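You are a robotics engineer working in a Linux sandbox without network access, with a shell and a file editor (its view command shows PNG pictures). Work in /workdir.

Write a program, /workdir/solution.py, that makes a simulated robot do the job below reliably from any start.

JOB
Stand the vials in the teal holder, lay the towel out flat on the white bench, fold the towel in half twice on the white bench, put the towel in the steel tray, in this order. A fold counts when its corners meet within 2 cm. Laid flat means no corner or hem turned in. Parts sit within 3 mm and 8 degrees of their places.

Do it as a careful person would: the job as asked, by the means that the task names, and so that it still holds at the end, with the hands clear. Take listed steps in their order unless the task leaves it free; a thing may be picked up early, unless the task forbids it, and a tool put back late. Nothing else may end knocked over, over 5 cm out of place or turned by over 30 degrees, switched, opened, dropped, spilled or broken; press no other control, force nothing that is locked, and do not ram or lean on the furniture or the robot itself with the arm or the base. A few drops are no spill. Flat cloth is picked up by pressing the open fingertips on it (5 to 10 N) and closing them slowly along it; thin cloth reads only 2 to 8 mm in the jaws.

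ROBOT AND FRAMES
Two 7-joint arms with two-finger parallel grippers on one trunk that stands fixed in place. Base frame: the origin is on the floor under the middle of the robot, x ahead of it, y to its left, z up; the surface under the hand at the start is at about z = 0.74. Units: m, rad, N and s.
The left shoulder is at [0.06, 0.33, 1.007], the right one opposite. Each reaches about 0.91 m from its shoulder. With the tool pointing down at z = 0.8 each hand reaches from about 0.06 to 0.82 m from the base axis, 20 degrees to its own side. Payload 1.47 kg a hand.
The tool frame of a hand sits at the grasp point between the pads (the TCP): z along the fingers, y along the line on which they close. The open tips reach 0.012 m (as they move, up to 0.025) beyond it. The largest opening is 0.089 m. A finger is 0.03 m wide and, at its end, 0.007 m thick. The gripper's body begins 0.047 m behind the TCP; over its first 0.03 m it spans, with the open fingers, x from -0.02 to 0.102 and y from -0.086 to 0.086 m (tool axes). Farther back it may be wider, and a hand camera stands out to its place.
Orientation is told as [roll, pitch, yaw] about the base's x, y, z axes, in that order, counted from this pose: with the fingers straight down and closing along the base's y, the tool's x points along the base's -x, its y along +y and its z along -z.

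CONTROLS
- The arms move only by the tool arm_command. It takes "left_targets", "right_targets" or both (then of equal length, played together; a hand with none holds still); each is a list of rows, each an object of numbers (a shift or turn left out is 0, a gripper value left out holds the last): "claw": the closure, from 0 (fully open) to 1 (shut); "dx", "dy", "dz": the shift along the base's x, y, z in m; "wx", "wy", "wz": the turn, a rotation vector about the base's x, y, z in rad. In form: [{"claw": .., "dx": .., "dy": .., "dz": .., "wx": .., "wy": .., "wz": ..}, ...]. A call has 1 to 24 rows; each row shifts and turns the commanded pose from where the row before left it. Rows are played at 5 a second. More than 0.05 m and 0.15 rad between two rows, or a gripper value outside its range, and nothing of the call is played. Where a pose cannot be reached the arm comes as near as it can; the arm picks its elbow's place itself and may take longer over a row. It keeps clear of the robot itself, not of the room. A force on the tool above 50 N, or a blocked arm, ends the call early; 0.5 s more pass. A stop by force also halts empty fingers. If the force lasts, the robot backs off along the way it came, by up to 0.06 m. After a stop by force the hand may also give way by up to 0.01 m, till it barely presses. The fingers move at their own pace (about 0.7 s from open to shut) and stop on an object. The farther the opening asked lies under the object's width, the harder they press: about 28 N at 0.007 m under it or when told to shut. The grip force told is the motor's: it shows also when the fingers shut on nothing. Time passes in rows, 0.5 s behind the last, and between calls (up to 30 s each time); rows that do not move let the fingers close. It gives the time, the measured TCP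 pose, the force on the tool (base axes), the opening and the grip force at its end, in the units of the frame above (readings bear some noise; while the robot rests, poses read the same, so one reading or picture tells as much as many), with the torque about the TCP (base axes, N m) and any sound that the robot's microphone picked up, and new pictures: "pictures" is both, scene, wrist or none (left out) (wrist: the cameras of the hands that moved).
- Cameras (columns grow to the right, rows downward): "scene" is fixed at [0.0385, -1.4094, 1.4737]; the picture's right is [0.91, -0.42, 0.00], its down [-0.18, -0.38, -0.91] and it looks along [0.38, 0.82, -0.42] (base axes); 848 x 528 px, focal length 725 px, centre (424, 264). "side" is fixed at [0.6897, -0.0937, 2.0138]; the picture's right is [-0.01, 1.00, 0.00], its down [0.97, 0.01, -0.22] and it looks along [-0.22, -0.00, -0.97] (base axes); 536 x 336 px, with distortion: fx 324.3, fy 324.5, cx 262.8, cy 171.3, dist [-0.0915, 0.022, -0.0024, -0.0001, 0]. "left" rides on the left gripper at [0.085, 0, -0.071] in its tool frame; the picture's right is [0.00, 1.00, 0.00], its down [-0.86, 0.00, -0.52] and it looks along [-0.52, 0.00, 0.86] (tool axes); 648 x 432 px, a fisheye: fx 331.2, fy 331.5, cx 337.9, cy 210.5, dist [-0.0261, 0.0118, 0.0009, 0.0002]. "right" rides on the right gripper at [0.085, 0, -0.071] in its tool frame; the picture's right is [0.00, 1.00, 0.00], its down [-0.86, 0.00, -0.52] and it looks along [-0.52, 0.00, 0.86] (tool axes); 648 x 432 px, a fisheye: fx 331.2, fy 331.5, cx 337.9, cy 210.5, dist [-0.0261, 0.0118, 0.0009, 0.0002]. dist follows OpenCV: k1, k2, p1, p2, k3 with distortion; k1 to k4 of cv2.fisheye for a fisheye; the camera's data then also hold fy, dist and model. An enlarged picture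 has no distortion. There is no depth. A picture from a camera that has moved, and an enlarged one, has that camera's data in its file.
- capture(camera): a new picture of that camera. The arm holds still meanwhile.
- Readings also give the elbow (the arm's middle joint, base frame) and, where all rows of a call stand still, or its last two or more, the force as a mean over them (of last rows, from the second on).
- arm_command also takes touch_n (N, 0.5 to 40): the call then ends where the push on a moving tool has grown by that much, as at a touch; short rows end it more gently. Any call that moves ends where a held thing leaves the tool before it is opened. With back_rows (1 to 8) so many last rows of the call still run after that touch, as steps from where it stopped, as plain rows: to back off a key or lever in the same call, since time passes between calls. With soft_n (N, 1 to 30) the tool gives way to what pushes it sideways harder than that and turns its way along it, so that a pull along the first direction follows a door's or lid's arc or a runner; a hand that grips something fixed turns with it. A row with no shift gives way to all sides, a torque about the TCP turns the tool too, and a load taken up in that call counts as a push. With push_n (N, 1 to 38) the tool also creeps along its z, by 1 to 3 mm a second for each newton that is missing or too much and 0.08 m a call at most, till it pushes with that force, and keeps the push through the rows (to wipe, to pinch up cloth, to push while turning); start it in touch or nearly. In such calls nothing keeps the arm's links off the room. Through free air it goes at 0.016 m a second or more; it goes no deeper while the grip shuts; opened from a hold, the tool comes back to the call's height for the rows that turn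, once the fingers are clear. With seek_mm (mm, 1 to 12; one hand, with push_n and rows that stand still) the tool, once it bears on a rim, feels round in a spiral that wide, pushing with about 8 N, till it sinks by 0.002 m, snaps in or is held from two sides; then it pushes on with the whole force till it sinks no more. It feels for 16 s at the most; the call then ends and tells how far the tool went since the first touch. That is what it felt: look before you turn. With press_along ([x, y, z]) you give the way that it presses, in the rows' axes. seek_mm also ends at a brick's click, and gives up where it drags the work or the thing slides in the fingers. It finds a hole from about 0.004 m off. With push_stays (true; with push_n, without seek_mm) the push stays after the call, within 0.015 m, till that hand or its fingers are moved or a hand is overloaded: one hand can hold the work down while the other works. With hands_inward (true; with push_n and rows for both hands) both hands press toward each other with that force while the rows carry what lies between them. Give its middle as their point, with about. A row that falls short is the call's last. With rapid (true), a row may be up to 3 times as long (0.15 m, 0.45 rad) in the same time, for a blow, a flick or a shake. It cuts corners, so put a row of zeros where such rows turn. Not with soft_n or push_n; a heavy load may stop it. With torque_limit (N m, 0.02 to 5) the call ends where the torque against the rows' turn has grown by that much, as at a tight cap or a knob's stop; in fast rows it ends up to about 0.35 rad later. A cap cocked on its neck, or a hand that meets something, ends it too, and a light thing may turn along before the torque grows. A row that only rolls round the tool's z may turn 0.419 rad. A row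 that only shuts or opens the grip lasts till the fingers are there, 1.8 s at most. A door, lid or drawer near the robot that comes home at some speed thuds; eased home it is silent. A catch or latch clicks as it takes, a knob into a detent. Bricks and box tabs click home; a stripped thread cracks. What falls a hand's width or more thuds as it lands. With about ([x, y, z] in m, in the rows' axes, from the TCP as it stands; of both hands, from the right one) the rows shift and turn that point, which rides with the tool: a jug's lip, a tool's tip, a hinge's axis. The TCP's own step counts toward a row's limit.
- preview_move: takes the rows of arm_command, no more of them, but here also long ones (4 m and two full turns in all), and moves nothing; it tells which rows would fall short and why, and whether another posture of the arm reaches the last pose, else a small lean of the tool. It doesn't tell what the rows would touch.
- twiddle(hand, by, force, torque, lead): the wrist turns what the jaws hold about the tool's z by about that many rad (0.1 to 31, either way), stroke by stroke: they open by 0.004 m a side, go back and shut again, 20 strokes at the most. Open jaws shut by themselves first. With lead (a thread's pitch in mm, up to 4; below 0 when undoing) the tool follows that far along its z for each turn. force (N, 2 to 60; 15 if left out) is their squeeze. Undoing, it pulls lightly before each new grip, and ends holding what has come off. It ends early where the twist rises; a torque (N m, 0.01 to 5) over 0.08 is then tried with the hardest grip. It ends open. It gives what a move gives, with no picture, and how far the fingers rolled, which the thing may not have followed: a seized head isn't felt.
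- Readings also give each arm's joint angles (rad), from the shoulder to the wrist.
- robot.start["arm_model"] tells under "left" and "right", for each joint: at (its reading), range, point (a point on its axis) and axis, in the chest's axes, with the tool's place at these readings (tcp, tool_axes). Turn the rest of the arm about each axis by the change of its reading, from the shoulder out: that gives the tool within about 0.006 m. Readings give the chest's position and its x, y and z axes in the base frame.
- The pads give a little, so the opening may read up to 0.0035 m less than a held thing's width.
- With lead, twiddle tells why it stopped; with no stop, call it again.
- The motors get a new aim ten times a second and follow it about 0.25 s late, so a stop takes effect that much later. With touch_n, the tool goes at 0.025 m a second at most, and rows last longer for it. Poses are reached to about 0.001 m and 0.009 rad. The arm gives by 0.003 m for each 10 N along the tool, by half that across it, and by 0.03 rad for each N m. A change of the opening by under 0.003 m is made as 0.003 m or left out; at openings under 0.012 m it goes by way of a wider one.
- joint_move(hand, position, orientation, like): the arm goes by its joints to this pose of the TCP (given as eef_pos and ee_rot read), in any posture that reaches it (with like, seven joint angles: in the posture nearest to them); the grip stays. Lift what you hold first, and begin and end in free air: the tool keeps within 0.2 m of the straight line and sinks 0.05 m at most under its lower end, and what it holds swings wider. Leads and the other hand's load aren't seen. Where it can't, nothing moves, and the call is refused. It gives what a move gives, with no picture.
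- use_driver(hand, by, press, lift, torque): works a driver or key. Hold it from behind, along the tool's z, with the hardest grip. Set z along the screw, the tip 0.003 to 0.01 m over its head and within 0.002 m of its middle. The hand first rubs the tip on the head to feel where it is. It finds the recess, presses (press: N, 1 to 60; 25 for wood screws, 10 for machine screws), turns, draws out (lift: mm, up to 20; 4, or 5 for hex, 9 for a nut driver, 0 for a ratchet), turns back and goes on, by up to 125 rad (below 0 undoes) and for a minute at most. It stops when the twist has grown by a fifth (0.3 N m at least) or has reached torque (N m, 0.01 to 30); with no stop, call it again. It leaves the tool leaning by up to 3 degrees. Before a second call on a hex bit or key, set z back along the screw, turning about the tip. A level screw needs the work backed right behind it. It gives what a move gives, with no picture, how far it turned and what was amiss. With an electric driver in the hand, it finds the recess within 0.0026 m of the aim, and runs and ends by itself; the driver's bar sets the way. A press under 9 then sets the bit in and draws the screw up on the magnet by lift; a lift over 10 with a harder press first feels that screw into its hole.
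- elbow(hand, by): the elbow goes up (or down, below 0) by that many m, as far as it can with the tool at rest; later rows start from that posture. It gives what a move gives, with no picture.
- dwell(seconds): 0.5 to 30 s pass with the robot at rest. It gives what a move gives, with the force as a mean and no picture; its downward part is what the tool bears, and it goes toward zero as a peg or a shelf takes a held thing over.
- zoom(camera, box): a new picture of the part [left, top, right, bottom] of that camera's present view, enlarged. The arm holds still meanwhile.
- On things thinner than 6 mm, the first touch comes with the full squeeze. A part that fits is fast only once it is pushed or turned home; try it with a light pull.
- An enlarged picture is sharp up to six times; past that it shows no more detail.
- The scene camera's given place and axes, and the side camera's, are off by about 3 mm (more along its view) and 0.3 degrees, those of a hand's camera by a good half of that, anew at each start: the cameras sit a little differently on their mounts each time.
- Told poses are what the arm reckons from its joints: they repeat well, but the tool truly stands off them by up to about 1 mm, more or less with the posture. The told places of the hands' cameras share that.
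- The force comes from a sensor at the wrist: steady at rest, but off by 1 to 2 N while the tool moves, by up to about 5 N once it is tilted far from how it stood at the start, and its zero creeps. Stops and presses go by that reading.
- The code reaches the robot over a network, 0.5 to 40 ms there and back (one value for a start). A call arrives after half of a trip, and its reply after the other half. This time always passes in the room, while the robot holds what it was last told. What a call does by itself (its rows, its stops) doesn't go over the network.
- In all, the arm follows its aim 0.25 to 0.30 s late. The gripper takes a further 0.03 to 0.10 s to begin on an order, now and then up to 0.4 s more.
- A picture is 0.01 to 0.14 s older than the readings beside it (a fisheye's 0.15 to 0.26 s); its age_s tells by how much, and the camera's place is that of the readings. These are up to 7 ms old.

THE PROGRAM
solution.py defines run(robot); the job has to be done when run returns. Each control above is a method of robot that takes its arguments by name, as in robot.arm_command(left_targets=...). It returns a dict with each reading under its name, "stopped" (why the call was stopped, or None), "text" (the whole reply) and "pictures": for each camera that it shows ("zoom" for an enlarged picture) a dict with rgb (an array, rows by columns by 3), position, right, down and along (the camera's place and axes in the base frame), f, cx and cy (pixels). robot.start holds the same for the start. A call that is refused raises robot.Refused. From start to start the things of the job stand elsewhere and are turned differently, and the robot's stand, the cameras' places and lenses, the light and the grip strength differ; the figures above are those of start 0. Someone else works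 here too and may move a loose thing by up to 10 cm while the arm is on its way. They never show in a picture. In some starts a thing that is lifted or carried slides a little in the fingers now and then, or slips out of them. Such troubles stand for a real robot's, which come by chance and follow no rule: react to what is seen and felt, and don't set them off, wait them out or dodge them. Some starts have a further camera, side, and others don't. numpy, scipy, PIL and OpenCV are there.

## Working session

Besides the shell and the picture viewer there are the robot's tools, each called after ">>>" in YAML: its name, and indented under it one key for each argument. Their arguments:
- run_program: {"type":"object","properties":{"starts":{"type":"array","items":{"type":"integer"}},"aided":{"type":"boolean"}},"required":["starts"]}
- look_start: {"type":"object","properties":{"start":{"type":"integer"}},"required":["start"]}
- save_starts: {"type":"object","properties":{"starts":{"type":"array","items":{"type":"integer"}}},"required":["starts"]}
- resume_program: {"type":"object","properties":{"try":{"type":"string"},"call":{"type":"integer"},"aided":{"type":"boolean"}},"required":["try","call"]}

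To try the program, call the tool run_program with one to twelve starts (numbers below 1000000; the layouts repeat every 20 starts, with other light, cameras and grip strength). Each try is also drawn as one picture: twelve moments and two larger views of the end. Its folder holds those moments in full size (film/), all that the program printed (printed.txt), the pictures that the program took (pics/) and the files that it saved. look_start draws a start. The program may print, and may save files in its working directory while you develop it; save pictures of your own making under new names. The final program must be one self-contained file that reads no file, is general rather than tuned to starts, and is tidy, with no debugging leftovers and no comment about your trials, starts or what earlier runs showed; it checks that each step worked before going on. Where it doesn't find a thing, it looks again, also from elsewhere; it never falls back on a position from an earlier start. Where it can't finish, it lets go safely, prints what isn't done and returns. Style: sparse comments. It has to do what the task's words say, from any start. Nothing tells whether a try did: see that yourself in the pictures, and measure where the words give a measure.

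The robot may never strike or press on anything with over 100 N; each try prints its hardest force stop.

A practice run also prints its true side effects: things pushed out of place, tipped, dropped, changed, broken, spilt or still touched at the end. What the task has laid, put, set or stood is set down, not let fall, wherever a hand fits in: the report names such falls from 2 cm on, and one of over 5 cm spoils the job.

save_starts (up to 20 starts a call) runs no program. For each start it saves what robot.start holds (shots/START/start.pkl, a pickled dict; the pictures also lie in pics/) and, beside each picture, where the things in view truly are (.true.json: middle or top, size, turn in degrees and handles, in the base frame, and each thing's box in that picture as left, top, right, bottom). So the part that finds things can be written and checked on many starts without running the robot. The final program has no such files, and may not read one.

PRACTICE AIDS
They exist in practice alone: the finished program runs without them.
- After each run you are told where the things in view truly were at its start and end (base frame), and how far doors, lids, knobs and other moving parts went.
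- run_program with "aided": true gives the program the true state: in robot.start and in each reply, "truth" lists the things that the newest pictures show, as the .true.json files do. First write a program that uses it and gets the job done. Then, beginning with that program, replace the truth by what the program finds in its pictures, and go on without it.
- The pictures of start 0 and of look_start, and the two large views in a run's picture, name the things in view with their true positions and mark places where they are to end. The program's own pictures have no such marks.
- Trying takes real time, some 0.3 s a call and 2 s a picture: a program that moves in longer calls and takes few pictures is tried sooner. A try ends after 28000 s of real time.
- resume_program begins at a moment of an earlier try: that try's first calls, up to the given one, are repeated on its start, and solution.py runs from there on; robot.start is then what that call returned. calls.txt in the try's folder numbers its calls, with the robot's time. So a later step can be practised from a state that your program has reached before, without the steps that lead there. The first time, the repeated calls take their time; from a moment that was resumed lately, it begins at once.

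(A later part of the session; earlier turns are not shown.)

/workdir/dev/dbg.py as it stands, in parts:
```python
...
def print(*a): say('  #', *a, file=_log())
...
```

```bash
cd /workdir && python3 dev/sum.py runs/037_*; python3 dev/packs.py runs/037_*; echo; python3 dev/sum.py runs/028_*;  python3 dev/packs.py runs/028_* runs/027_* runs/029_*; cat dev/sheet.py dev/zooms.sh
```

```text
280: 0.23/m9 |spread diag w2.0,2.4 0.53/m99 hem w2.7,2.7 0.95/m5 |once w2.4,2.4 0.49/m4/D4 |again w2.7,2.0 0.26/m11/D25 |stow w10.9,10.0 0.28/m28/D122 FAILED the towel did not come  1052s
281: 0.23/m11 |spread diag w2.8,0.0 lost@60 w2.8,0.0 w2.8,2.8 0.40/m11 hem w1.9,2.8 0.89/m14 hem w3.1,2.8 0.92/m16 hem w3.7,2.8 0.91/m6 hem w2.8,2.8 0.95/m6 hem w2.5,2.8 0.96/m5 |once w2.8,2.5 0.49/m8/D9 |again w2.8,2.8 0.25/m15/D69 FAILED the towel did not come  1376s
282: 0.23/m11 |spread diag w3.2,2.4 0.56/m61 hem w2.8,2.8 0.97/m10 |once w2.8,2.8 0.50/m11/D12 |again w4.8,2.4 0.27/m14/D39 FAILED the towel did not come  822s
284: 0.23/m10 |spread diag w2.0,2.0 0.53/m36 0.53/m35 hem w2.9,2.9 0.95/m3 |once w2.9,2.9 0.49/m4/D3 |again w2.0,2.9 0.27/m22/D29 |stow w2.0,2.9 w4.3,2.9 w4.3,2.3 0.26/m17/D164 FAILED the towel did not come  1137s
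285: 0.23/m10 |spread diag w2.4,2.0 0.57/m71 hem w2.7,2.0 0.98/m7 |once w2.7,2.4 0.49/m17/D41 FAILED the towel did not come  594s
286: 0.23/m9 |spread diag w2.7,1.5 0.53/m68 hem w2.7,2.7 0.95/m4 |once w2.7,2.7 0.49/m3/D3 |again w3.4,3.0 0.26/m12/D20 |stow w2.7,2.3 w2.3,3.0 w2.7,3.0 0.28/m33/D129 FAILED the towel did not come  1111s
287: 0.23/m12 |spread diag w10.8,1.6 0.55/m109 hem w2.9,2.9 0.97/m6 |once w2.4,2.9 0.49/m3/D3 |again w4.3,2.4 0.26/m10/D22 |stow lost@139 w3.2,0.0 w3.2,1.9 w3.2,1.9 0.26/m32/D85 FAILED the towel did not come  1220s
291: 0.24/m15 |spread diag w1.5,2.3 0.55/m98 0.55/m112 hem w2.3,2.7 0.98/m12 hem w2.7,1.9 0.98/m9 |once w2.3,2.7 0.50/m6/D9 |again w3.0,3.4 0.27/m15/D45 |stow w1.9,3.4 w3.0,3.4 0.26/m21/D46 DONE 1241s
295: 0.23/m18 |spread diag w3.2,2.8 0.57/m47 0.57/m61 hem w2.8,2.0 0.95/m10 |once w0.0,2.8 w2.8,2.8 0.49/m9/D20 |again w4.8,2.8 0.26/m14/D114 FAILED the towel did not come  891s
299: 0.24/m18 |spread diag w3.2,2.4 0.57/m69 0.56/m77 hem w2.7,2.7 0.95/m9 |once w2.7,2.7 0.49/m4/D3 |again w4.8,4.4 0.26/m12/D21 |stow lost@144 w4.8,0.0 w4.8,3.2 0.26/m28/D75 FAILED the towel did not come  1272s
303: 0.23/m11 |spread diag w3.1,2.0 0.56/m68 hem w2.7,3.1 0.96/m8 |once w3.1,2.7 0.49/m7/D7 |again w3.1,3.9 0.25/m8/D30 |stow w10.1,3.9 0.25/m14/D119 DONE 1080s
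308: lost@31 FAILED the vials would not all 184s
037:280 again w 2.7,2.0 sides [180 178 190 180] rag 10 miss 11 D 25 [[-12,2,4,6],[-1,-15,10,6],[0,0,0,1]]
037:280 stow w 10.9,10.0 sides [196 184 222 182] rag 28 miss 28 D 122 [[-6,-20,-10,36],[70,-46,-52,27],[8,0,0,0]]
037:281 again w 2.8,2.8 sides [192 189 175 165] rag 31 miss 15 D 69 [[-40,14,18,9],[29,-14,-7,-9],[3,0,6,7]]
037:282 again w 4.8,2.4 sides [182 176 200 187] rag 6 miss 14 D 39 [[-16,4,8,4],[19,5,-9,-15],[7,11,0,11]]
037:284 again w 2.0,2.9 sides [180 189 198 185] rag 8 miss 22 D 29 [[-3,10,6,-14],[2,5,6,-12],[1,0,3,1]]
037:284 stow w 4.3,2.3 sides [178 174 198 188] rag 23 miss 17 D 164 [[19,-17,13,-16],[-52,60,76,-85],[7,0,0,0]]
037:286 again w 3.4,3.0 sides [182 183 186 181] rag 2 miss 12 D 20 [[-6,0,6,2],[9,1,-2,-9],[2,1,0,3]]
037:286 stow w 2.7,3.0 sides [191 191 216 176] rag 30 miss 33 D 129 [[8,-44,4,32],[68,-50,-40,22],[10,0,0,0]]
037:287 again w 4.3,2.4 sides [174 177 198 185] rag 3 miss 10 D 22 [[-8,4,4,0],[11,5,-8,-9],[0,2,0,2]]
037:287 stow w 3.2,1.9 sides [196 139 214 205] rag 29 miss 32 D 85 [[-6,2,6,-2],[44,30,-40,-34],[6,0,15,14]]
037:291 again w 3.0,3.4 sides [185 182 186 190] rag 12 miss 15 D 45 [[-25,4,15,6],[16,-4,-4,-8],[11,0,11,17]]
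037:291 stow w 3.0,3.4 sides [194 182 183 182] rag 11 miss 21 D 46 [[-20,0,20,0],[13,-3,-8,-3],[12,0,6,18]]
037:295 again w 4.8,2.8 sides [176 171 211 186] rag 18 miss 14 D 114 [[4,-40,37,-1],[-32,40,50,-57],[0,4,9,17]]
037:299 again w 4.8,4.4 sides [181 181 192 183] rag 4 miss 12 D 21 [[-6,0,4,2],[9,5,-5,-9],[6,8,0,2]]
037:299 stow w 4.8,3.2 sides [209 136 214 204] rag 31 miss 28 D 75 [[-3,3,3,-2],[37,36,-34,-38],[3,5,0,3]]
037:303 again w 3.1,3.9 sides [178 176 183 182] rag 8 miss 8 D 30 [[-18,4,8,6],[7,-1,-1,-6],[3,0,9,14]]
037:303 stow w 10.1,3.9 sides [179 179 181 181] rag 12 miss 14 D 119 [[-1,-30,3,28],[60,-44,-59,42],[3,0,0,7]]

200: V3 lean 0 0.23/m9 |spread w2.7,2.0 0.52/m55 w2.7,2.7 0.96/m8 stroke 0.98/m7 |once w2.7,2.7 0.49/m5/D9 |again w4.7,3.1 0.26/m6/D11 |stow w5.1,3.9 0.25/m5/D13 DONE 1032s
201: V1 lean 0 0.22/m10 |spread w1.9,2.4 0.46/m64 w2.4,2.9 0.46/m88 w3.6,3.6 0.43/m63 w3.6,7.2 0.42/m52 FAILED the towel did not come  639s
202: V3 lean 0 0.23/m11 |spread w4.4,2.3 0.56/m47 w3.9,2.9 0.82/m22 w2.9,2.1 0.94/m9 stroke 0.89/m12 stroke 0.94/m4 stroke 0.94/m4 w2.9,2.9 0.95/m10 stroke 0.93/m5 stroke 0.90/m12 stroke 0.96/m5 |once w2.9,2.9 0.47/m9/D32 FAILED the towel did not come  1150s
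204: V2 lean 1 0.23/m10 |spread w2.4,0.0 0.24/m19 w4.8,3.3 0.38/m113 0.39/m106 w3.9,3.6 0.38/m41 w2.4,3.9 0.52/m38 FAILED the towel did not come  630s
205: V3 lean 0 0.23/m10 |spread w2.9,2.1 0.58/m87 w2.9,2.9 0.97/m6 |once w2.9,2.9 0.50/m6/D8 |again w4.7,4.7 0.26/m6/D19 |stow w5.1,4.4 0.25/m3/D18 DONE 964s
206: V3 lean 1 0.23/m9 |spread w2.7,1.9 0.63/m58 w3.2,2.7 0.95/m10 stroke 0.93/m10 stroke 0.94/m9 stroke 0.92/m4 w2.7,2.4 0.94/m6 stroke 0.89/m6 stroke 0.92/m4 stroke 0.93/m3 stroke 0.94/m3 w2.7,2.7 0.94/m10 stroke 0.89/m5 stroke 0.89/m6 stroke 0.89/m5 stroke 0.95/m2 |once w2.7,2.4 0.46/m9/D34 FAILED the towel did not come  1416s
207: V3 lean 1 0.22/m11 |spread w2.7,2.5 0.63/m54 w2.7,2.7 0.95/m8 |once w3.2,2.5 0.49/m4/D11 |again w2.7,2.7 0.27/m11/D133 FAILED the towel did not come  751s
211: V1 lean 0 0.24/m21 |spread w3.5,1.9 0.62/m76 0.62/m51 w1.9,0.0 0.63/m54 w2.6,2.6 0.96/m8 |once w2.9,2.9 REACH@98 0.48/m5/D7 |again w3.8,4.5 0.25/m7/D14 |stow lost@136 w3.8,4.5 0.25/m4/D13 DONE 1128s
215: V1 lean 1 0.24/m16 |spread w2.7,0.5 0.24/m14 w5.3,2.5 0.36/m51 0.37/m53 w4.0,4.0 0.41/m90 w4.7,10.5 0.40/m67 0.41/m81 FAILED the towel did not come  674s
219: V3 lean 1 0.24/m17 |spread w2.9,2.3 0.62/m51 w2.9,2.9 0.95/m4 w2.9,2.9 0.97/m6 |once w2.9,2.3 0.50/m3/D5 |again w3.6,5.7 0.26/m7/D16 |stow w3.6,4.4 0.26/m6/D13 DONE 1191s
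223: V3 lean 1 0.23/m10 |spread w2.0,2.4 0.53/m74 0.52/m112 w2.9,2.4 0.94/m3 w2.9,2.0 0.97/m7 |once w2.9,2.9 0.49/m4/D10 |again w4.8,4.4 0.25/m7/D17 |stow w4.0,4.0 0.25/m5/D11 DONE 1172s
228: V3 lean 1 0.23/m8 |spread w2.3,2.0 0.55/m133 w2.3,2.0 0.97/m6 |once w2.9,2.9 0.50/m3/D6 |again w2.3,4.9 0.26/m24/D93 FAILED the towel did not come  794s
028:200 again w 4.7,3.1 sides [179 183 184 181] rag 5 miss 6 D 11 [[-4,2,5,-4],[4,-2,2,-4],[0,0,2,4]]
028:200 stow w 5.1,3.9 sides [180 178 180 179] rag 2 miss 5 D 13 [[-4,2,6,-6],[5,1,-1,-4],[0,0,2,4]]
028:205 again w 4.7,4.7 sides [182 184 180 184] rag 2 miss 6 D 19 [[-8,1,4,4],[2,2,-2,-2],[0,1,8,14]]
028:205 stow w 5.1,4.4 sides [180 177 182 180] rag 2 miss 3 D 18 [[-10,1,6,3],[3,2,-3,-1],[1,0,8,13]]
028:207 again w 2.7,2.7 sides [176 179 213 178] rag 16 miss 11 D 133 [[0,-42,16,26],[56,-70,-24,39],[7,0,13,0]]
028:211 again w 3.8,4.5 sides [181 179 185 179] rag 2 miss 7 D 14 [[-7,3,4,1],[-5,4,-1,3],[3,0,5,8]]
028:211 stow w 3.8,4.5 sides [174 181 180 179] rag 3 miss 4 D 13 [[-6,2,4,0],[2,2,-4,0],[0,0,4,7]]
028:219 again w 3.6,5.7 sides [179 182 188 184] rag 2 miss 7 D 16 [[-8,1,5,3],[-4,0,3,2],[0,0,5,7]]
028:219 stow w 3.6,4.4 sides [183 180 185 180] rag 2 miss 6 D 13 [[-7,1,4,2],[0,0,1,-1],[0,1,6,6]]
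028:223 again w 4.8,4.4 sides [180 181 184 177] rag 2 miss 7 D 17 [[-9,1,3,4],[-4,0,0,3],[0,5,8,8]]
028:223 stow w 4.0,4.0 sides [181 177 177 182] rag 2 miss 5 D 11 [[-4,0,2,4],[0,-2,2,0],[0,5,6,7]]
028:228 again w 2.3,4.9 sides [180 169 207 188] rag 30 miss 24 D 93 [[2,-34,5,27],[22,-29,-35,41],[0,0,0,3]]
027:160 again w 4.8,5.3 sides [185 184 182 179] rag 2 miss 8 D 14 [[-8,4,5,0],[0,0,2,-1],[2,0,7,11]]
027:160 stow w 4.0,5.3 sides [177 185 185 180] rag 2 miss 6 D 22 [[-13,3,8,3],[1,-1,4,-3],[2,0,7,12]]
027:162 again w 11.2,3.6 sides [174 166 185 183] rag 8 miss 9 D 103 [[-16,-32,14,34],[42,-16,-56,30],[0,0,0,0]]
027:162 stow w 2.0,2.8 sides [188 163 190 179] rag 17 miss 20 D 157 [[-5,-24,-15,43],[59,-10,-97,48],[0,1,8,0]]
027:164 again w 3.7,4.7 sides [180 182 184 183] rag 2 miss 8 D 13 [[-7,4,5,-1],[-2,2,0,-1],[0,1,3,6]]
027:164 stow w 4.0,4.7 sides [181 180 181 181] rag 2 miss 5 D 15 [[-8,1,7,0],[1,2,1,-3],[0,1,3,6]]
029:244 again w 3.5,3.5 sides [185 182 184 164] rag 9 miss 11 D 34 [[-21,8,6,8],[-9,3,5,1],[12,0,2,3]]
029:244 stow w 3.9,3.9 sides [210 187 177 178] rag 13 miss 18 D 25 [[-10,11,9,-10],[-2,6,4,-8],[2,0,1,1]]
029:245 again w 10.4,3.6 sides [203 202 192 191] rag 40 miss 22 D 110 [[-32,-8,37,3],[48,-48,-37,37],[4,0,0,0]]
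029:245 again w 0.0 sides [203 206 189 186] rag 34 miss 20 D 100 [[-32,-13,42,2],[40,-48,-28,36],[2,0,0,0]]
029:245 again w 3.6,3.6 sides [193 185 177 178] rag 8 miss 12 D 35 [[4,5,12,-20],[4,4,2,-8],[0,2,12,3]]
029:246 again w 4.3,3.5 sides [182 178 187 176] rag 3 miss 14 D 27 [[-10,6,8,-4],[8,7,-10,-4],[0,0,10,18]]
029:246 stow w 3.5,3.5 sides [179 195 205 176] rag 16 miss 21 D 38 [[-10,9,6,-4],[16,12,-17,-10],[0,0,9,16]]
029:247 again w 3.2,11.6 sides [219 205 206 181] rag 35 miss 29 D 147 [[-35,-5,52,-12],[-8,-3,71,-61],[0,5,9,0]]
029:247 again w 2.0 sides [187 163 187 162] rag 20 miss 19 D 221 [[-52,-84,46,92],[3,-88,39,45],[1,4,1,0]]
029:251 again w 4.1,4.4 sides [182 179 197 169] rag 4 miss 18 D 39 [[-22,10,14,-2],[6,-2,16,-19],[2,0,0,7]]
029:251 stow w 4.8,5.4 sides [189 188 196 172] rag 5 miss 10 D 51 [[-10,10,12,-14],[8,-10,23,-20],[2,0,2,8]]
029:255 again w 3.8,3.8 sides [190 182 193 184] rag 14 miss 23 D 48 [[5,7,7,-19],[1,10,14,-26],[0,5,6,13]]
029:255 stow w 4.5,3.8 sides [195 178 198 185] rag 16 miss 21 D 47 [[8,6,9,-22],[4,8,12,-22],[0,6,6,15]]
029:259 again w 4.5,2.5 sides [183 175 197 184] rag 3 miss 14 D 40 [[-3,0,-5,9],[14,-26,8,4],[6,0,5,8]]
029:259 stow w 4.8,3.9 sides [191 179 198 187] rag 9 miss 16 D 44 [[-7,15,-10,1],[14,-24,4,6],[5,0,3,4]]
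029:263 again w 5.9,3.5 sides [182 176 184 184] rag 4 miss 10 D 20 [[-10,1,6,2],[8,-4,-2,-2],[11,0,2,7]]
029:263 stow w 3.5,4.6 sides [184 178 184 184] rag 3 miss 8 D 14 [[-6,1,5,1],[6,0,-2,-4],[4,0,1,7]]
029:268 again w 3.6,4.8 sides [182 182 180 181] rag 3 miss 6 D 13 [[-7,2,3,3],[3,0,0,-4],[0,1,2,4]]
029:268 stow w 4.0,4.0 sides [181 180 180 179] rag 2 miss 5 D 17 [[-10,2,6,2],[4,0,-3,-2],[0,2,1,3]]
import sys, cv2, pickle, numpy as np
def loadpic(f):
    d=pickle.load(open(f,'rb'))
    if 'png' in d['pic']: d['pic']['rgb']=cv2.imdecode(d['pic'].pop('png'),1)
    return d
def load(f):
    if f.endswith('.pkl'):
        return np.uint8(255*(loadpic(f)['pic']['rgb'][:,:,::-1]/255.)**0.65).copy()
    return cv2.imread(f)
def sheet(out, ims, cols=3, w=560, names=None):
    cells=[]
    for i,im in enumerate(ims):
        s=w/im.shape[1]; im=cv2.resize(im,None,fx=s,fy=s,interpolation=cv2.INTER_AREA)[:, :w]
        if names: cv2.putText(im,names[i],(4,16),0,0.5,(0,0,255),1)
        cells.append(im)
    rows=[]
    for i in range(0,len(cells),cols):
        cs=cells[i:i+cols]; h=max(c.shape[0] for c in cs)
        row=np.zeros((h,w*cols,3),np.uint8)
        for j,c in enumerate(cs): row[:c.shape[0],j*w:j*w+c.shape[1]]=c
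        rows.append(row)
    cv2.imwrite(out,np.vstack(rows))
if __name__=='__main__':
    cols=int(sys.argv[1]); w=int(sys.argv[2]); fs=sys.argv[3:]
    sheet('/workdir/view/s.png',[load(f) for f in fs],cols,w,[f.split('/')[-1][:-4] for f in fs])
#!/bin/bash
# zooms.sh from to cols dirs : the from..to-th zooms of each run on one sheet
a=$1; b=$2; c=$3; shift 3; f=""
for d in "$@"; do f="$f $(ls $d/p*zoom.pkl | sed -n ${a},${b}p)"; done; python3 /workdir/dev/sheet.py $c $((1920 / c)) $f
```

```bash
cd /workdir && f=""; for d in runs/037_start{280,282,284,286,287,291,299,303}; do n=$(awk '/== fold_again/{f=1} f&&/peek hang/{print $4; exit}' $d/log.txt); f="$f $d/p$(printf %03d $n)_zoom.pkl"; done; python3 dev/sheet.py 4 480 $f; awk '/== fold_again/{f=1} /== stow/{f=0} f' runs/037_start287/log.txt | cut -c1-330
```

```text
  # == fold_again
110 arm_command 3s t=202.8 L n9 [0.5001,0.0552,0.8477] r[-0.0,-0.0,-1.54] F[0.0,0.2,0.4] w0.0456 g0 j7 2.25 R n9 [0.5008,-0.061,0.8453] r[-0.01,-0.0,1.59] F[-0.4,0.4,0.1] w0.0460 g0 j7 2.21 
111 capture 2s {'camera': 'left'} [[0.322,0.083,0.742],[0.322,0.081,0.741],[0.678,0.082,0.741],[0.68,0.084,0.742]] open 0.51 top 0.751
  # middle [0.0024999999999999953, 0.005499999999999998] 0.0005000000000000004
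  # take left [0.5001 0.084 ] [0.5001 0.0845] 4.74 [ 0. -0.]
112 capture 2s {'camera': 'right'} [[0.322,0.083,0.742],[0.322,0.081,0.741],[0.678,0.082,0.741],[0.68,0.084,0.742]] open 0.51 top 0.751
  # middle [0.0014999999999999944, 0.005499999999999998] -0.0005000000000000004
  # take right [ 0.5042 -0.0904] [ 0.5041 -0.0899] -4.69 [-0.  0.]
113 arm_command 4s t=204.5 L n5 [0.5019,0.0541,0.7655] r[-0.0,-0.0,-1.55] F[-0.8,0.5,6.1] w0.0456 g1 j7 2.31 R n5 [0.5042,-0.06,0.7653] r[0.0,-0.0,1.59] F[-1.8,-0.2,5.9] w0.0464 g1 j7 2.28 
114 arm_command 4s t=205.2 L n1 [0.5021,0.0541,0.7654] r[-0.0,-0.0,-1.55] F[-1.5,1.1,9.2] w0.0460 g2 j7 2.31 R n1 [0.5043,-0.06,0.7652] r[0.0,-0.0,1.59] F[-2.2,-0.4,7.3] w0.0464 g1 j7 2.28 
115 arm_command 3s t=206.0 L n1 [0.5023,0.054,0.7653] r[-0.0,0.0,-1.55] F[-1.8,1.3,9.5] w0.0460 g2 j7 2.31 R n1 [0.5049,-0.0597,0.765] r[0.0,-0.0,1.59] F[-2.8,-1.3,11.1] w0.0468 g2 j7 2.27 
116 arm_command 6s t=207.2 L n1 [0.5032,0.0527,0.7672] r[0.0,-0.0,-1.55] F[-1.3,0.5,11.5] w0.0288 g2 j7 2.31 R n1 [0.5053,-0.0585,0.7667] r[-0.0,-0.01,1.6] F[-1.7,0.8,11.6] w0.0295 g3 j7 2.28 
117 arm_command 7s t=208.3 L n1 [0.5023,0.0523,0.7673] r[0.0,-0.0,-1.55] F[-1.4,-0.6,11.9] w0.0151 g2 j7 2.31 R n1 [0.5059,-0.0581,0.7669] r[-0.0,-0.01,1.6] F[-3.5,0.1,13.6] w0.0151 g2 j7 2.27 
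118 arm_command 29s t=213.9 L n1 [0.5034,0.0519,0.767] r[0.0,0.0,-1.55] F[-1.0,-0.4,11.3] w0.0076 g4 j7 2.31 R n1 [0.506,-0.0581,0.7667] r[-0.01,-0.0,1.6] F[-1.7,0.2,12.8] w0.0067 g4 j7 2.28 
119 arm_command 18s t=216.3 L n9 [0.5006,0.0541,0.7958] r[0.0,0.0,-1.55] F[0.1,-0.3,0.1] w0.0043 g23 j7 2.28 R n9 [0.5036,-0.0605,0.7959] r[-0.0,-0.0,1.6] F[-0.1,1.2,-0.2] w0.0024 g23 j7 2.25 
  # widths [0.0043, 0.0024]
120 arm_command 32s t=219.7 L n14 [0.4994,0.095,0.9551] r[-0.0,-0.0,-1.58] F[0.6,-3.4,0.2] w0.0043 g24 j7 2.08 R n14 [0.4991,-0.0235,0.9548] r[0.01,-0.0,1.57] F[-0.2,3.7,0.0] w0.0024 g23 j7 2.25 
121 arm_command 13s t=221.1 L n1 [0.4992,0.0955,0.9553] r[-0.0,-0.0,-1.58] F[0.4,-2.6,0.3] w0.0043 g23 j7 2.08 R n1 [0.4987,-0.0231,0.9553] r[0.01,-0.01,1.57] F[-0.6,2.9,-0.3] w0.0024 g23 j7 2.25 {'touch_n': 2.5} !! stopped in row 1 (left hand): the force on the tool changed by as much as was asked; the commanded pose now lies o
  # apart 0.11733369459623916 [ 0.4 -2.6  0.3] [-0.6  2.9 -0.3] 0.0043 0.0024
122 zoom 2s {'camera': 'scene','box': [210,142,428,323]} [[0.498,0.118,0.768],[0.506,0.115,0.764],[0.511,0.103,0.767],[0.512,0.101,0.771]] open 0.07 top 0.945
  #   peek hang 122 [0.0043, 0.0024]
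  #   TRUE n122 open 0.07 top 0.945 [[0.498, 0.118, 0.768], [0.506, 0.115, 0.764], [0.511, 0.103, 0.767], [0.512, 0.101, 0.771]] d [5, 9, 13, 17, 20, 22]
123 arm_command 50s t=226.5 L n24 [0.4649,0.0946,0.8327] r[0.27,0.0,-1.57] F[-0.3,-2.0,0.0] w0.0040 g22 j7 2.48 R n24 [0.4656,-0.0232,0.8323] r[-0.28,0.01,1.57] F[-1.0,2.5,-0.2] w0.0024 g23 j7 2.66 
124 arm_command 23s t=228.5 L n6 [0.4184,0.0939,0.7714] r[0.43,0.0,-1.58] F[0.5,-2.3,3.9] w0.0043 g23 j7 3.05 R n6 [0.4183,-0.0229,0.7709] r[-0.43,0.01,1.57] F[-1.7,2.2,1.4] w0.0024 g23 j7 3.04 
125 arm_command 12s t=230.5 L n6 [0.4178,0.096,0.8804] r[0.43,0.0,-1.58] F[-0.5,-0.5,0.2] w0.0184 g0 j7 2.98 R n6 [0.4183,-0.0237,0.8796] r[-0.43,0.01,1.57] F[-1.7,0.4,-0.1] w0.0175 g0 j7 2.90 
126 arm_command 3s t=232.9 L n8 [0.5032,0.1863,1.1391] r[0.0,0.0,-1.57] F[0.0,0.0,0.2] w0.0151 g0 j7 2.14 R n8 [0.5038,-0.1142,1.1388] r[-0.01,0.01,1.57] F[-0.5,0.3,0.1] w0.0175 g0 j7 1.94 
127 joint_move 4s t=235.5 L n0 [0.5018,0.1853,1.1403] r[-0.0,0.0,-1.57] F[-0.1,0.1,0.1] w0.0151 g0 j7 1.89 R n0 [0.5036,-0.1142,1.1387] r[-0.01,0.01,1.57] F[-0.7,0.8,-0.7] w0.0175 g0 j7 1.94 {'hand': 'left','position': [0.502,0.186,1.1400000000000001],'orientation': [0.0,0.0,-1.5707963267948966],'like': [0.3149479382418334,0.0,0
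128 joint_move 2s t=237.4 L n0 [0.5016,0.1854,1.1404] r[0.0,0.0,-1.57] F[0.1,-0.2,0.1] w0.0151 g0 j7 1.89 R n0 [0.5019,-0.1144,1.1399] r[0.0,0.0,1.57] F[-0.3,0.8,-0.1] w0.0175 g0 j7 2.03 {'hand': 'right','position': [0.502,-0.11399999999999999,1.1400000000000001],'orientation': [0.0,0.0,1.570796326794897],'like': [0.454556950335
129 capture 2s {'camera': 'left'} [[0.582,0.118,0.746],[0.594,0.112,0.748],[0.594,0.099,0.746],[0.59,0.098,0.748]] open 0.27 top 0.762
130 capture 2s {'camera': 'right'} [[0.582,0.118,0.746],[0.594,0.112,0.748],[0.594,0.099,0.746],[0.59,0.098,0.748]] open 0.27 top 0.762
  # cloth share 0.259 whole 1 ragged 0.003 sides [0.174 0.177 0.198 0.185] missing [0.007 0.005 0.007 0.01 ] quad [[0.411, 0.125], [0.404, -0.049], [0.579, -0.079], [0.596, 0.119]]
  #   TRUE n130 open 0.27 top 0.762 [[0.582, 0.118, 0.746], [0.594, 0.112, 0.748], [0.594, 0.099, 0.746], [0.59, 0.098, 0.748]] d [5, 13, 14, 15, 22, 22]
```

View /workdir/view/s.png

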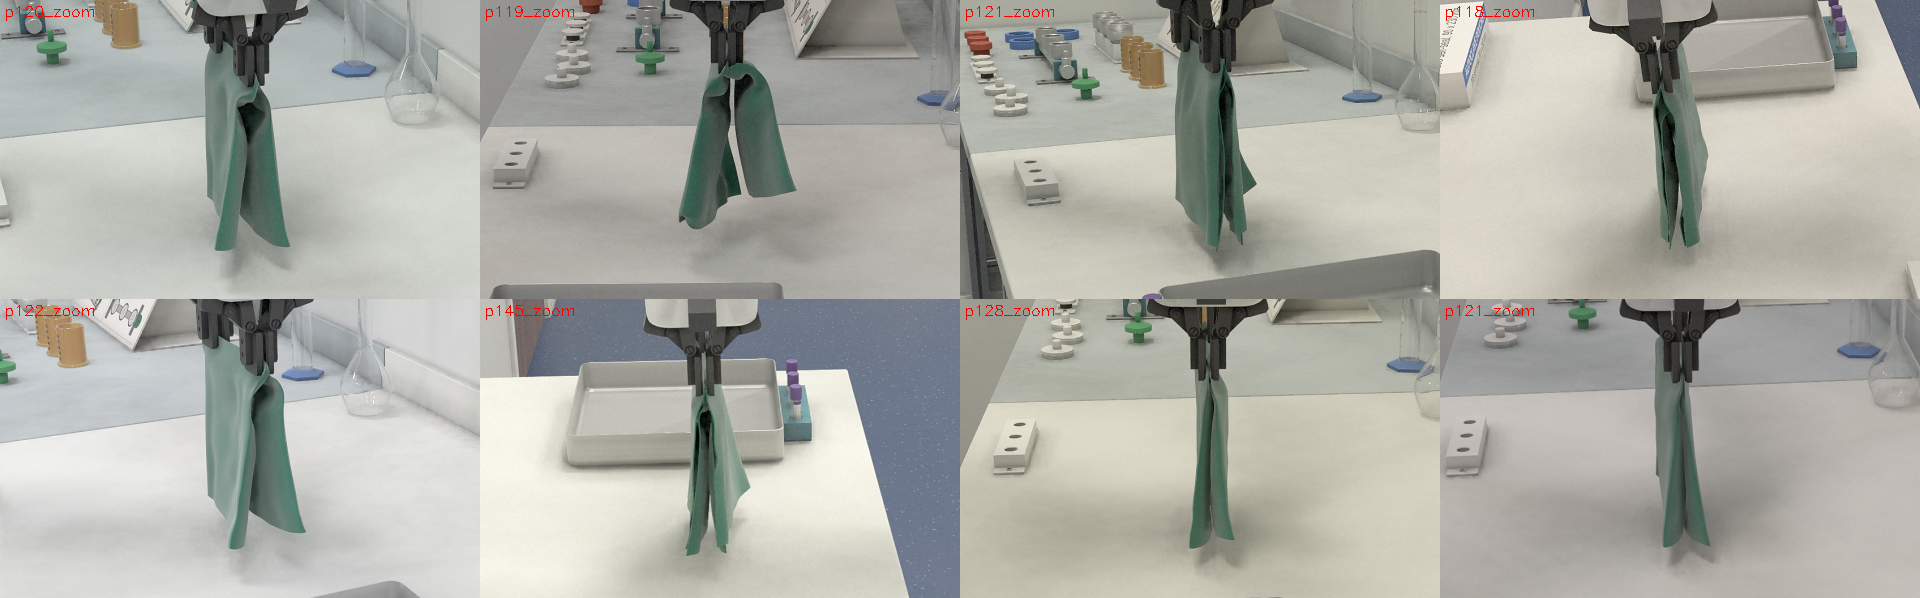

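```bash
cd /workdir && for d in runs/03[0-6]_start228; do echo "$d: $(tail -1 $d/solution.py)"; ls $d/p*zoom.pkl | wc -l; cut -c1-60 $d/printed.txt | tr '\n' ';'; echo; done; python3 dev/sheet.py 5 384 $(ls runs/030_start228/p*zoom.pkl | head -20); python3 -c "import mujoco" 
```

```text
runs/030_start228: PARAM = {}; STEPS = (.0285, .0147, 0); LIFTS = (.004, .01, .02, .035, .19)
9
0.004 [0.0043, 0.0041] [[0.665, 0.09, 0.75], [0.346, 0.092, ;0.01 [0.0032, 0.0041] [[0.663, 0.089, 0.75], [0.342, 0.092, ;0.02 [0.0023, 0.0041] [[0.66, 0.089, 0.751], [0.342, 0.092, ;0.035 [0.0023, 0.0041] [[0.655, 0.089, 0.751], [0.347, 0.091;0.19 [0.0023, 0.0041] [[0.521, 0.089, 0.77], [0.477, 0.088, ;
runs/031_start228: PARAM = {}; STEPS = (.0285, .0147, .003); LIFTS = (.01, .035, .19)
0
0.01 [0.0032, 0.0055] [[0.662, 0.09, 0.75], [0.342, 0.092, 0;0.035 [0.0032, 0.0055] [[0.655, 0.09, 0.751], [0.346, 0.089,;0.19 [0.0032, 0.0055] [[0.514, 0.088, 0.769], [0.475, 0.084,;
runs/032_start228: PARAM = dict(inset=.03); STEPS = (.0285, .0147, .004, 0); LIFTS = (.035, .13)
0
0.035 [0.0032, 0.0043] [[0.656, 0.091, 0.751], [0.346, 0.092;0.13 [0.0032, 0.0043] [[0.577, 0.093, 0.748], [0.426, 0.091,;
runs/033_start228: PARAM = dict(width=.064); STEPS = (.046,.0285, .0147, 0); LIFTS = (.035, .13); SEE=('left',)
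7
0.035 [0.0043, 0.0041] [[0.642, 0.09, 0.75], [0.356, 0.085, ;0.13 [0.0043, 0.0041] [[0.555, 0.093, 0.746], [0.455, 0.085,;
runs/034_start228: STEPS = (.0285, .0147, 0); LIFTS = (.008, 0, .02, 0, .13)
0
0.008 [0.0035, 0.0041] [[0.66, 0.09, 0.751], [0.35, 0.094, 0;0 [0.0035, 0.0041] [[0.66, 0.09, 0.751], [0.35, 0.094, 0.746;0.02 [0.0023, 0.0041] [[0.658, 0.092, 0.751], [0.35, 0.095, ;0 [0.0023, 0.0041] [[0.658, 0.092, 0.751], [0.35, 0.095, 0.7;0.13 [0.0023, 0.0041] [[0.579, 0.091, 0.746], [0.431, 0.09, ;
runs/035_start228: PARAM = dict(inset=.03); STEPS = (.0285, .0147, 0); LIFTS = (.015, .19, 0, 0, 0)
0
0.015 [0.0029, 0.0043] [[0.659, 0.093, 0.75], [0.342, 0.092,;0.19 [0.0029, 0.0043] [[0.515, 0.094, 0.773], [0.477, 0.09, ;0 [0.0029, 0.0043] [[0.521, 0.094, 0.773], [0.472, 0.089, 0.;0 [0.0029, 0.0043] [[0.521, 0.094, 0.773], [0.471, 0.089, 0.;0 [0.0029, 0.0043] [[0.521, 0.094, 0.773], [0.474, 0.089, 0.;
runs/036_start228: PARAM = dict(width=.036, inset=.022); STEPS = (.022, .012, 0); LIFTS = (.015, .19, 0, 0, 0); SEE=('left',)
9
0.015 [0.0029, 0.0023] [[0.662, 0.087, 0.752], [0.339, 0.086;0.19 [0.0029, 0.0023] [[0.525, 0.088, 0.77], [0.487, 0.083, ;0 [0.0029, 0.0023] [[0.521, 0.088, 0.77], [0.49, 0.083, 0.76;0 [0.0029, 0.0023] [[0.52, 0.088, 0.77], [0.491, 0.083, 0.76;0 [0.0029, 0.0023] [[0.521, 0.088, 0.77], [0.491, 0.083, 0.7;ls: cannot access 'runs/031_start228/p*zoom.pkl': No such file or directory
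ls: cannot access 'runs/032_start228/p*zoom.pkl': No such file or directory
ls: cannot access 'runs/034_start228/p*zoom.pkl': No such file or directory
ls: cannot access 'runs/035_start228/p*zoom.pkl': No such file or directory
```

View /workdir/view/s.png

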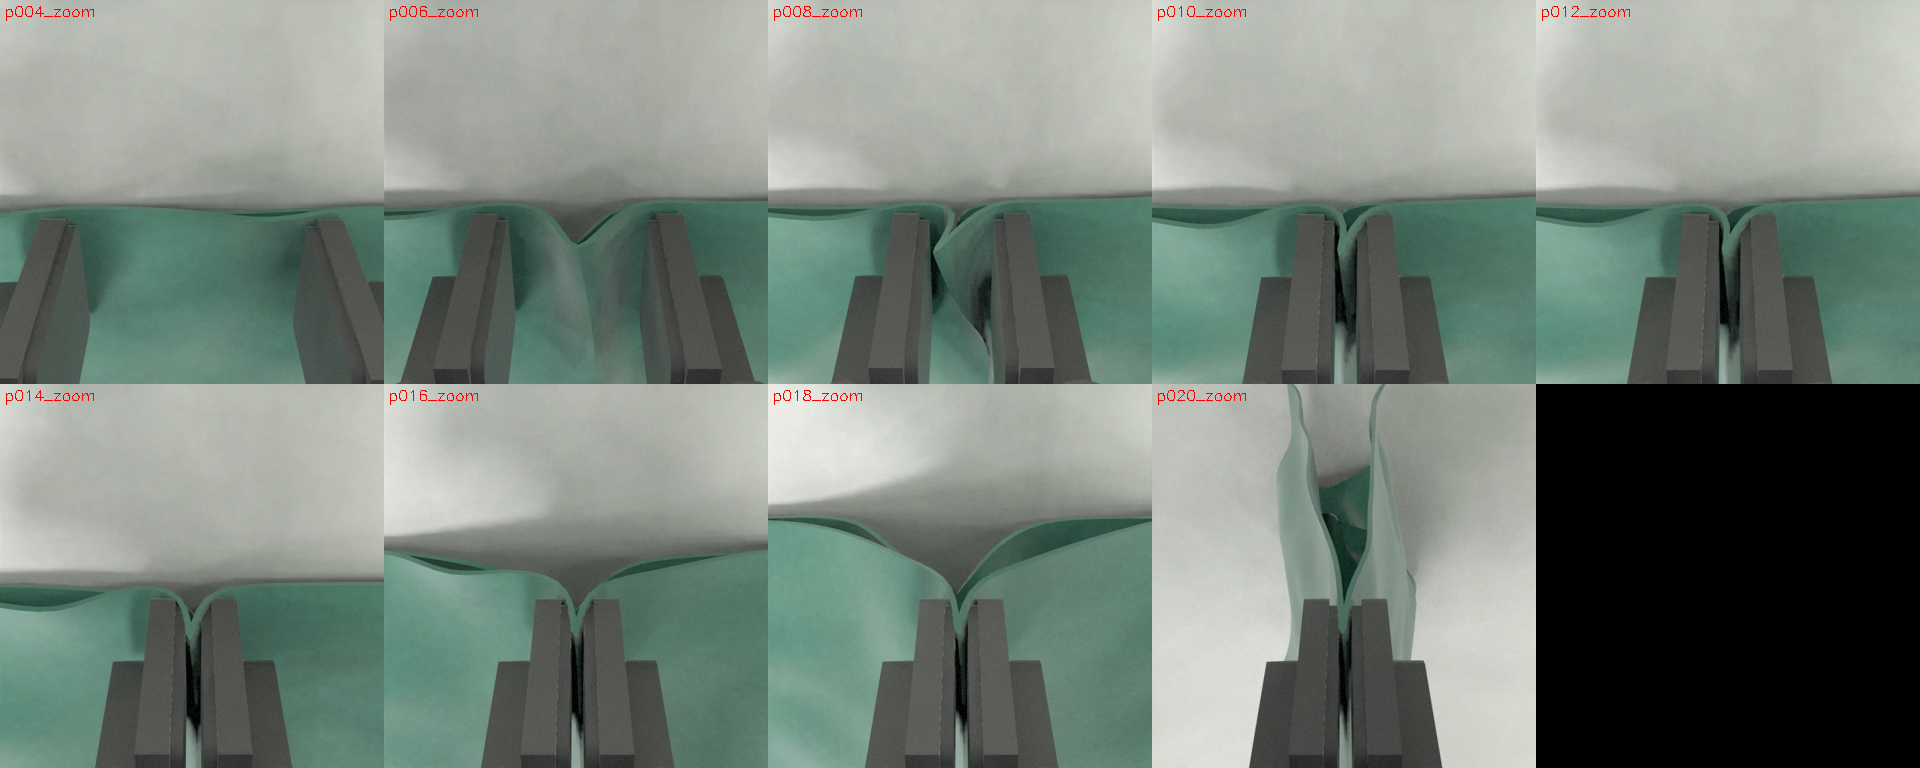

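```bash
cd /workdir && python3 -c "import mujoco; print(mujoco.__version__)" 2>&1 | tail -1; nproc; free -g | head -2; cut -c1-260 runs/030_start228/log.txt | grep -v zoom; echo; cut -c1-260 runs/031_start228/log.txt | tail -8
```

```text
3.10.0
2
               total        used        free      shared  buff/cache   available
Mem:               3           0           3           0           0           3
1 arm_command 4s t=140.8 L n5 [0.502,0.0743,0.766] r[-0.0,0.0,-1.58] F[-1.2,0.1,5.4] w0.0461 j7 2.07 R n5 [0.5005,-0.0704,0.7659] r[-0.0,0.0,1.57] F[-0.7,-0.6,6.5] w0.0461 j7 2.44 
2 arm_command 3s t=141.5 L n1 [0.502,0.0743,0.7658] r[-0.0,-0.0,-1.58] F[-1.6,0.5,8.6] w0.0464 j7 2.07 R n1 [0.5006,-0.0704,0.7658] r[-0.0,0.0,1.57] F[-1.2,-0.8,9.7] w0.0464 j7 2.44 
3 arm_command 3s t=142.3 L n1 [0.5024,0.0743,0.7657] r[-0.0,-0.0,-1.58] F[-2.0,1.0,10.6] w0.0464 j7 2.07 R n1 [0.5006,-0.0704,0.7658] r[-0.0,0.0,1.57] F[-1.1,-1.4,9.5] w0.0464 j7 2.44 
5 arm_command 8s t=144.0 L n1 [0.5041,0.073,0.7673] r[0.01,-0.01,-1.58] F[-0.8,0.2,13.0] w0.0281 j7 2.07 R n1 [0.5027,-0.0696,0.7674] r[-0.0,-0.01,1.56] F[0.0,0.2,11.2] w0.0275 j7 2.43 
7 arm_command 7s t=145.2 L n1 [0.5041,0.0727,0.7675] r[0.01,-0.01,-1.58] F[-0.4,-0.2,12.6] w0.0133 j7 2.07 R n1 [0.5027,-0.0693,0.7676] r[-0.0,-0.0,1.56] F[-0.6,-0.3,11.9] w0.0133 j7 2.44 
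9 arm_command 48s t=150.9 L n1 [0.504,0.0722,0.7672] r[0.01,-0.0,-1.58] F[-0.4,-0.4,11.9] w0.0043 j7 2.08 R n1 [0.5023,-0.0695,0.7672] r[-0.0,-0.01,1.56] F[0.3,-0.2,10.0] w0.0041 j7 2.43 
11 arm_command 8s t=151.8 L n1 [0.504,0.0723,0.7673] r[0.01,-0.0,-1.58] F[0.9,-1.0,9.0] w0.0043 j7 2.08 R n1 [0.5024,-0.0696,0.7673] r[-0.0,-0.01,1.56] F[0.5,0.6,8.4] w0.0041 j7 2.43 
13 arm_command 18s t=153.4 L n1 [0.5007,0.0753,0.7686] r[-0.0,0.0,-1.58] F[0.1,-1.5,0.3] w0.0032 j7 2.08 R n1 [0.4997,-0.0711,0.7696] r[0.01,-0.0,1.56] F[-0.3,1.4,0.5] w0.0041 j7 2.42 
15 arm_command 19s t=155.0 L n2 [0.5005,0.0753,0.7844] r[-0.0,0.0,-1.58] F[-0.1,-0.8,0.1] w0.0023 j7 2.08 R n2 [0.4995,-0.071,0.7851] r[0.01,-0.0,1.56] F[-0.1,0.5,0.1] w0.0041 j7 2.40 
17 arm_command 12s t=156.1 L n2 [0.5011,0.0753,0.7997] r[-0.0,0.0,-1.58] F[0.0,-0.8,0.3] w0.0023 j7 2.08 R n2 [0.4996,-0.0713,0.7986] r[0.01,-0.0,1.56] F[-0.5,0.6,0.3] w0.0041 j7 2.38 
19 arm_command 29s t=160.0 L n16 [0.501,0.0756,0.9545] r[-0.0,0.0,-1.58] F[0.1,-0.4,-0.2] w0.0023 j7 2.08 R n16 [0.5002,-0.0708,0.9544] r[0.01,-0.0,1.56] F[0.0,0.0,0.0] w0.0041 j7 2.21 

2 arm_command 4s t=141.5 L n1 [0.5017,0.0744,0.7659] r[-0.0,-0.0,-1.58] F[-1.6,0.6,8.6] w0.0464 g1 j7 2.07 R n1 [0.5008,-0.0702,0.7659] r[-0.0,0.0,1.57] F[-1.5,-0.8,9.8] w0.0464 g1 j7 2.44 
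3 arm_command 4s t=142.3 L n1 [0.5022,0.074,0.7657] r[-0.0,-0.0,-1.58] F[-1.9,0.9,10.6] w0.0464 g2 j7 2.07 R n1 [0.5008,-0.0702,0.7659] r[-0.0,0.0,1.57] F[-1.4,-1.4,9.5] w0.0464 g1 j7 2.44 
4 arm_command 10s t=143.9 L n1 [0.5033,0.0728,0.7671] r[0.0,-0.0,-1.58] F[-1.7,0.5,12.7] w0.0281 g2 j7 2.08 R n1 [0.5029,-0.0694,0.7674] r[-0.0,-0.01,1.57] F[0.1,0.1,11.8] w0.0275 g1 j7 2.43 
5 arm_command 9s t=145.0 L n1 [0.5042,0.0728,0.7676] r[0.01,-0.01,-1.58] F[-0.4,0.4,13.0] w0.0133 g1 j7 2.07 R n1 [0.5021,-0.0689,0.7677] r[-0.0,-0.01,1.56] F[-0.1,-0.3,11.8] w0.0136 g3 j7 2.44 
6 arm_command 10s t=146.1 L n1 [0.5043,0.0729,0.7673] r[0.01,-0.01,-1.58] F[-0.5,0.2,12.5] w0.0043 g6 j7 2.07 R n1 [0.5026,-0.069,0.7674] r[-0.01,-0.01,1.56] F[1.0,-0.2,11.1] w0.0043 g25 j7 2.44 
7 arm_command 7s t=146.9 L n1 [0.5009,0.0742,0.7679] r[-0.0,-0.01,-1.58] F[0.5,-1.2,2.0] w0.0032 g2 j7 2.07 R n1 [0.4997,-0.07,0.7677] r[0.0,-0.0,1.56] F[0.4,0.9,1.7] w0.0055 g8 j7 2.43 
8 arm_command 16s t=148.2 L n4 [0.5006,0.0753,0.7986] r[-0.0,-0.0,-1.58] F[0.1,-0.5,-0.3] w0.0032 g2 j7 2.07 R n4 [0.5001,-0.0713,0.7999] r[0.0,0.0,1.56] F[-0.9,0.4,0.1] w0.0055 g9 j7 2.39 
9 arm_command 26s t=152.0 L n16 [0.5009,0.075,0.9536] r[-0.0,-0.0,-1.58] F[-0.1,-0.3,-0.2] w0.0032 g2 j7 2.08 R n16 [0.5,-0.0709,0.9551] r[0.01,0.0,1.56] F[1.2,0.1,0.2] w0.0055 g9 j7 2.21 
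```

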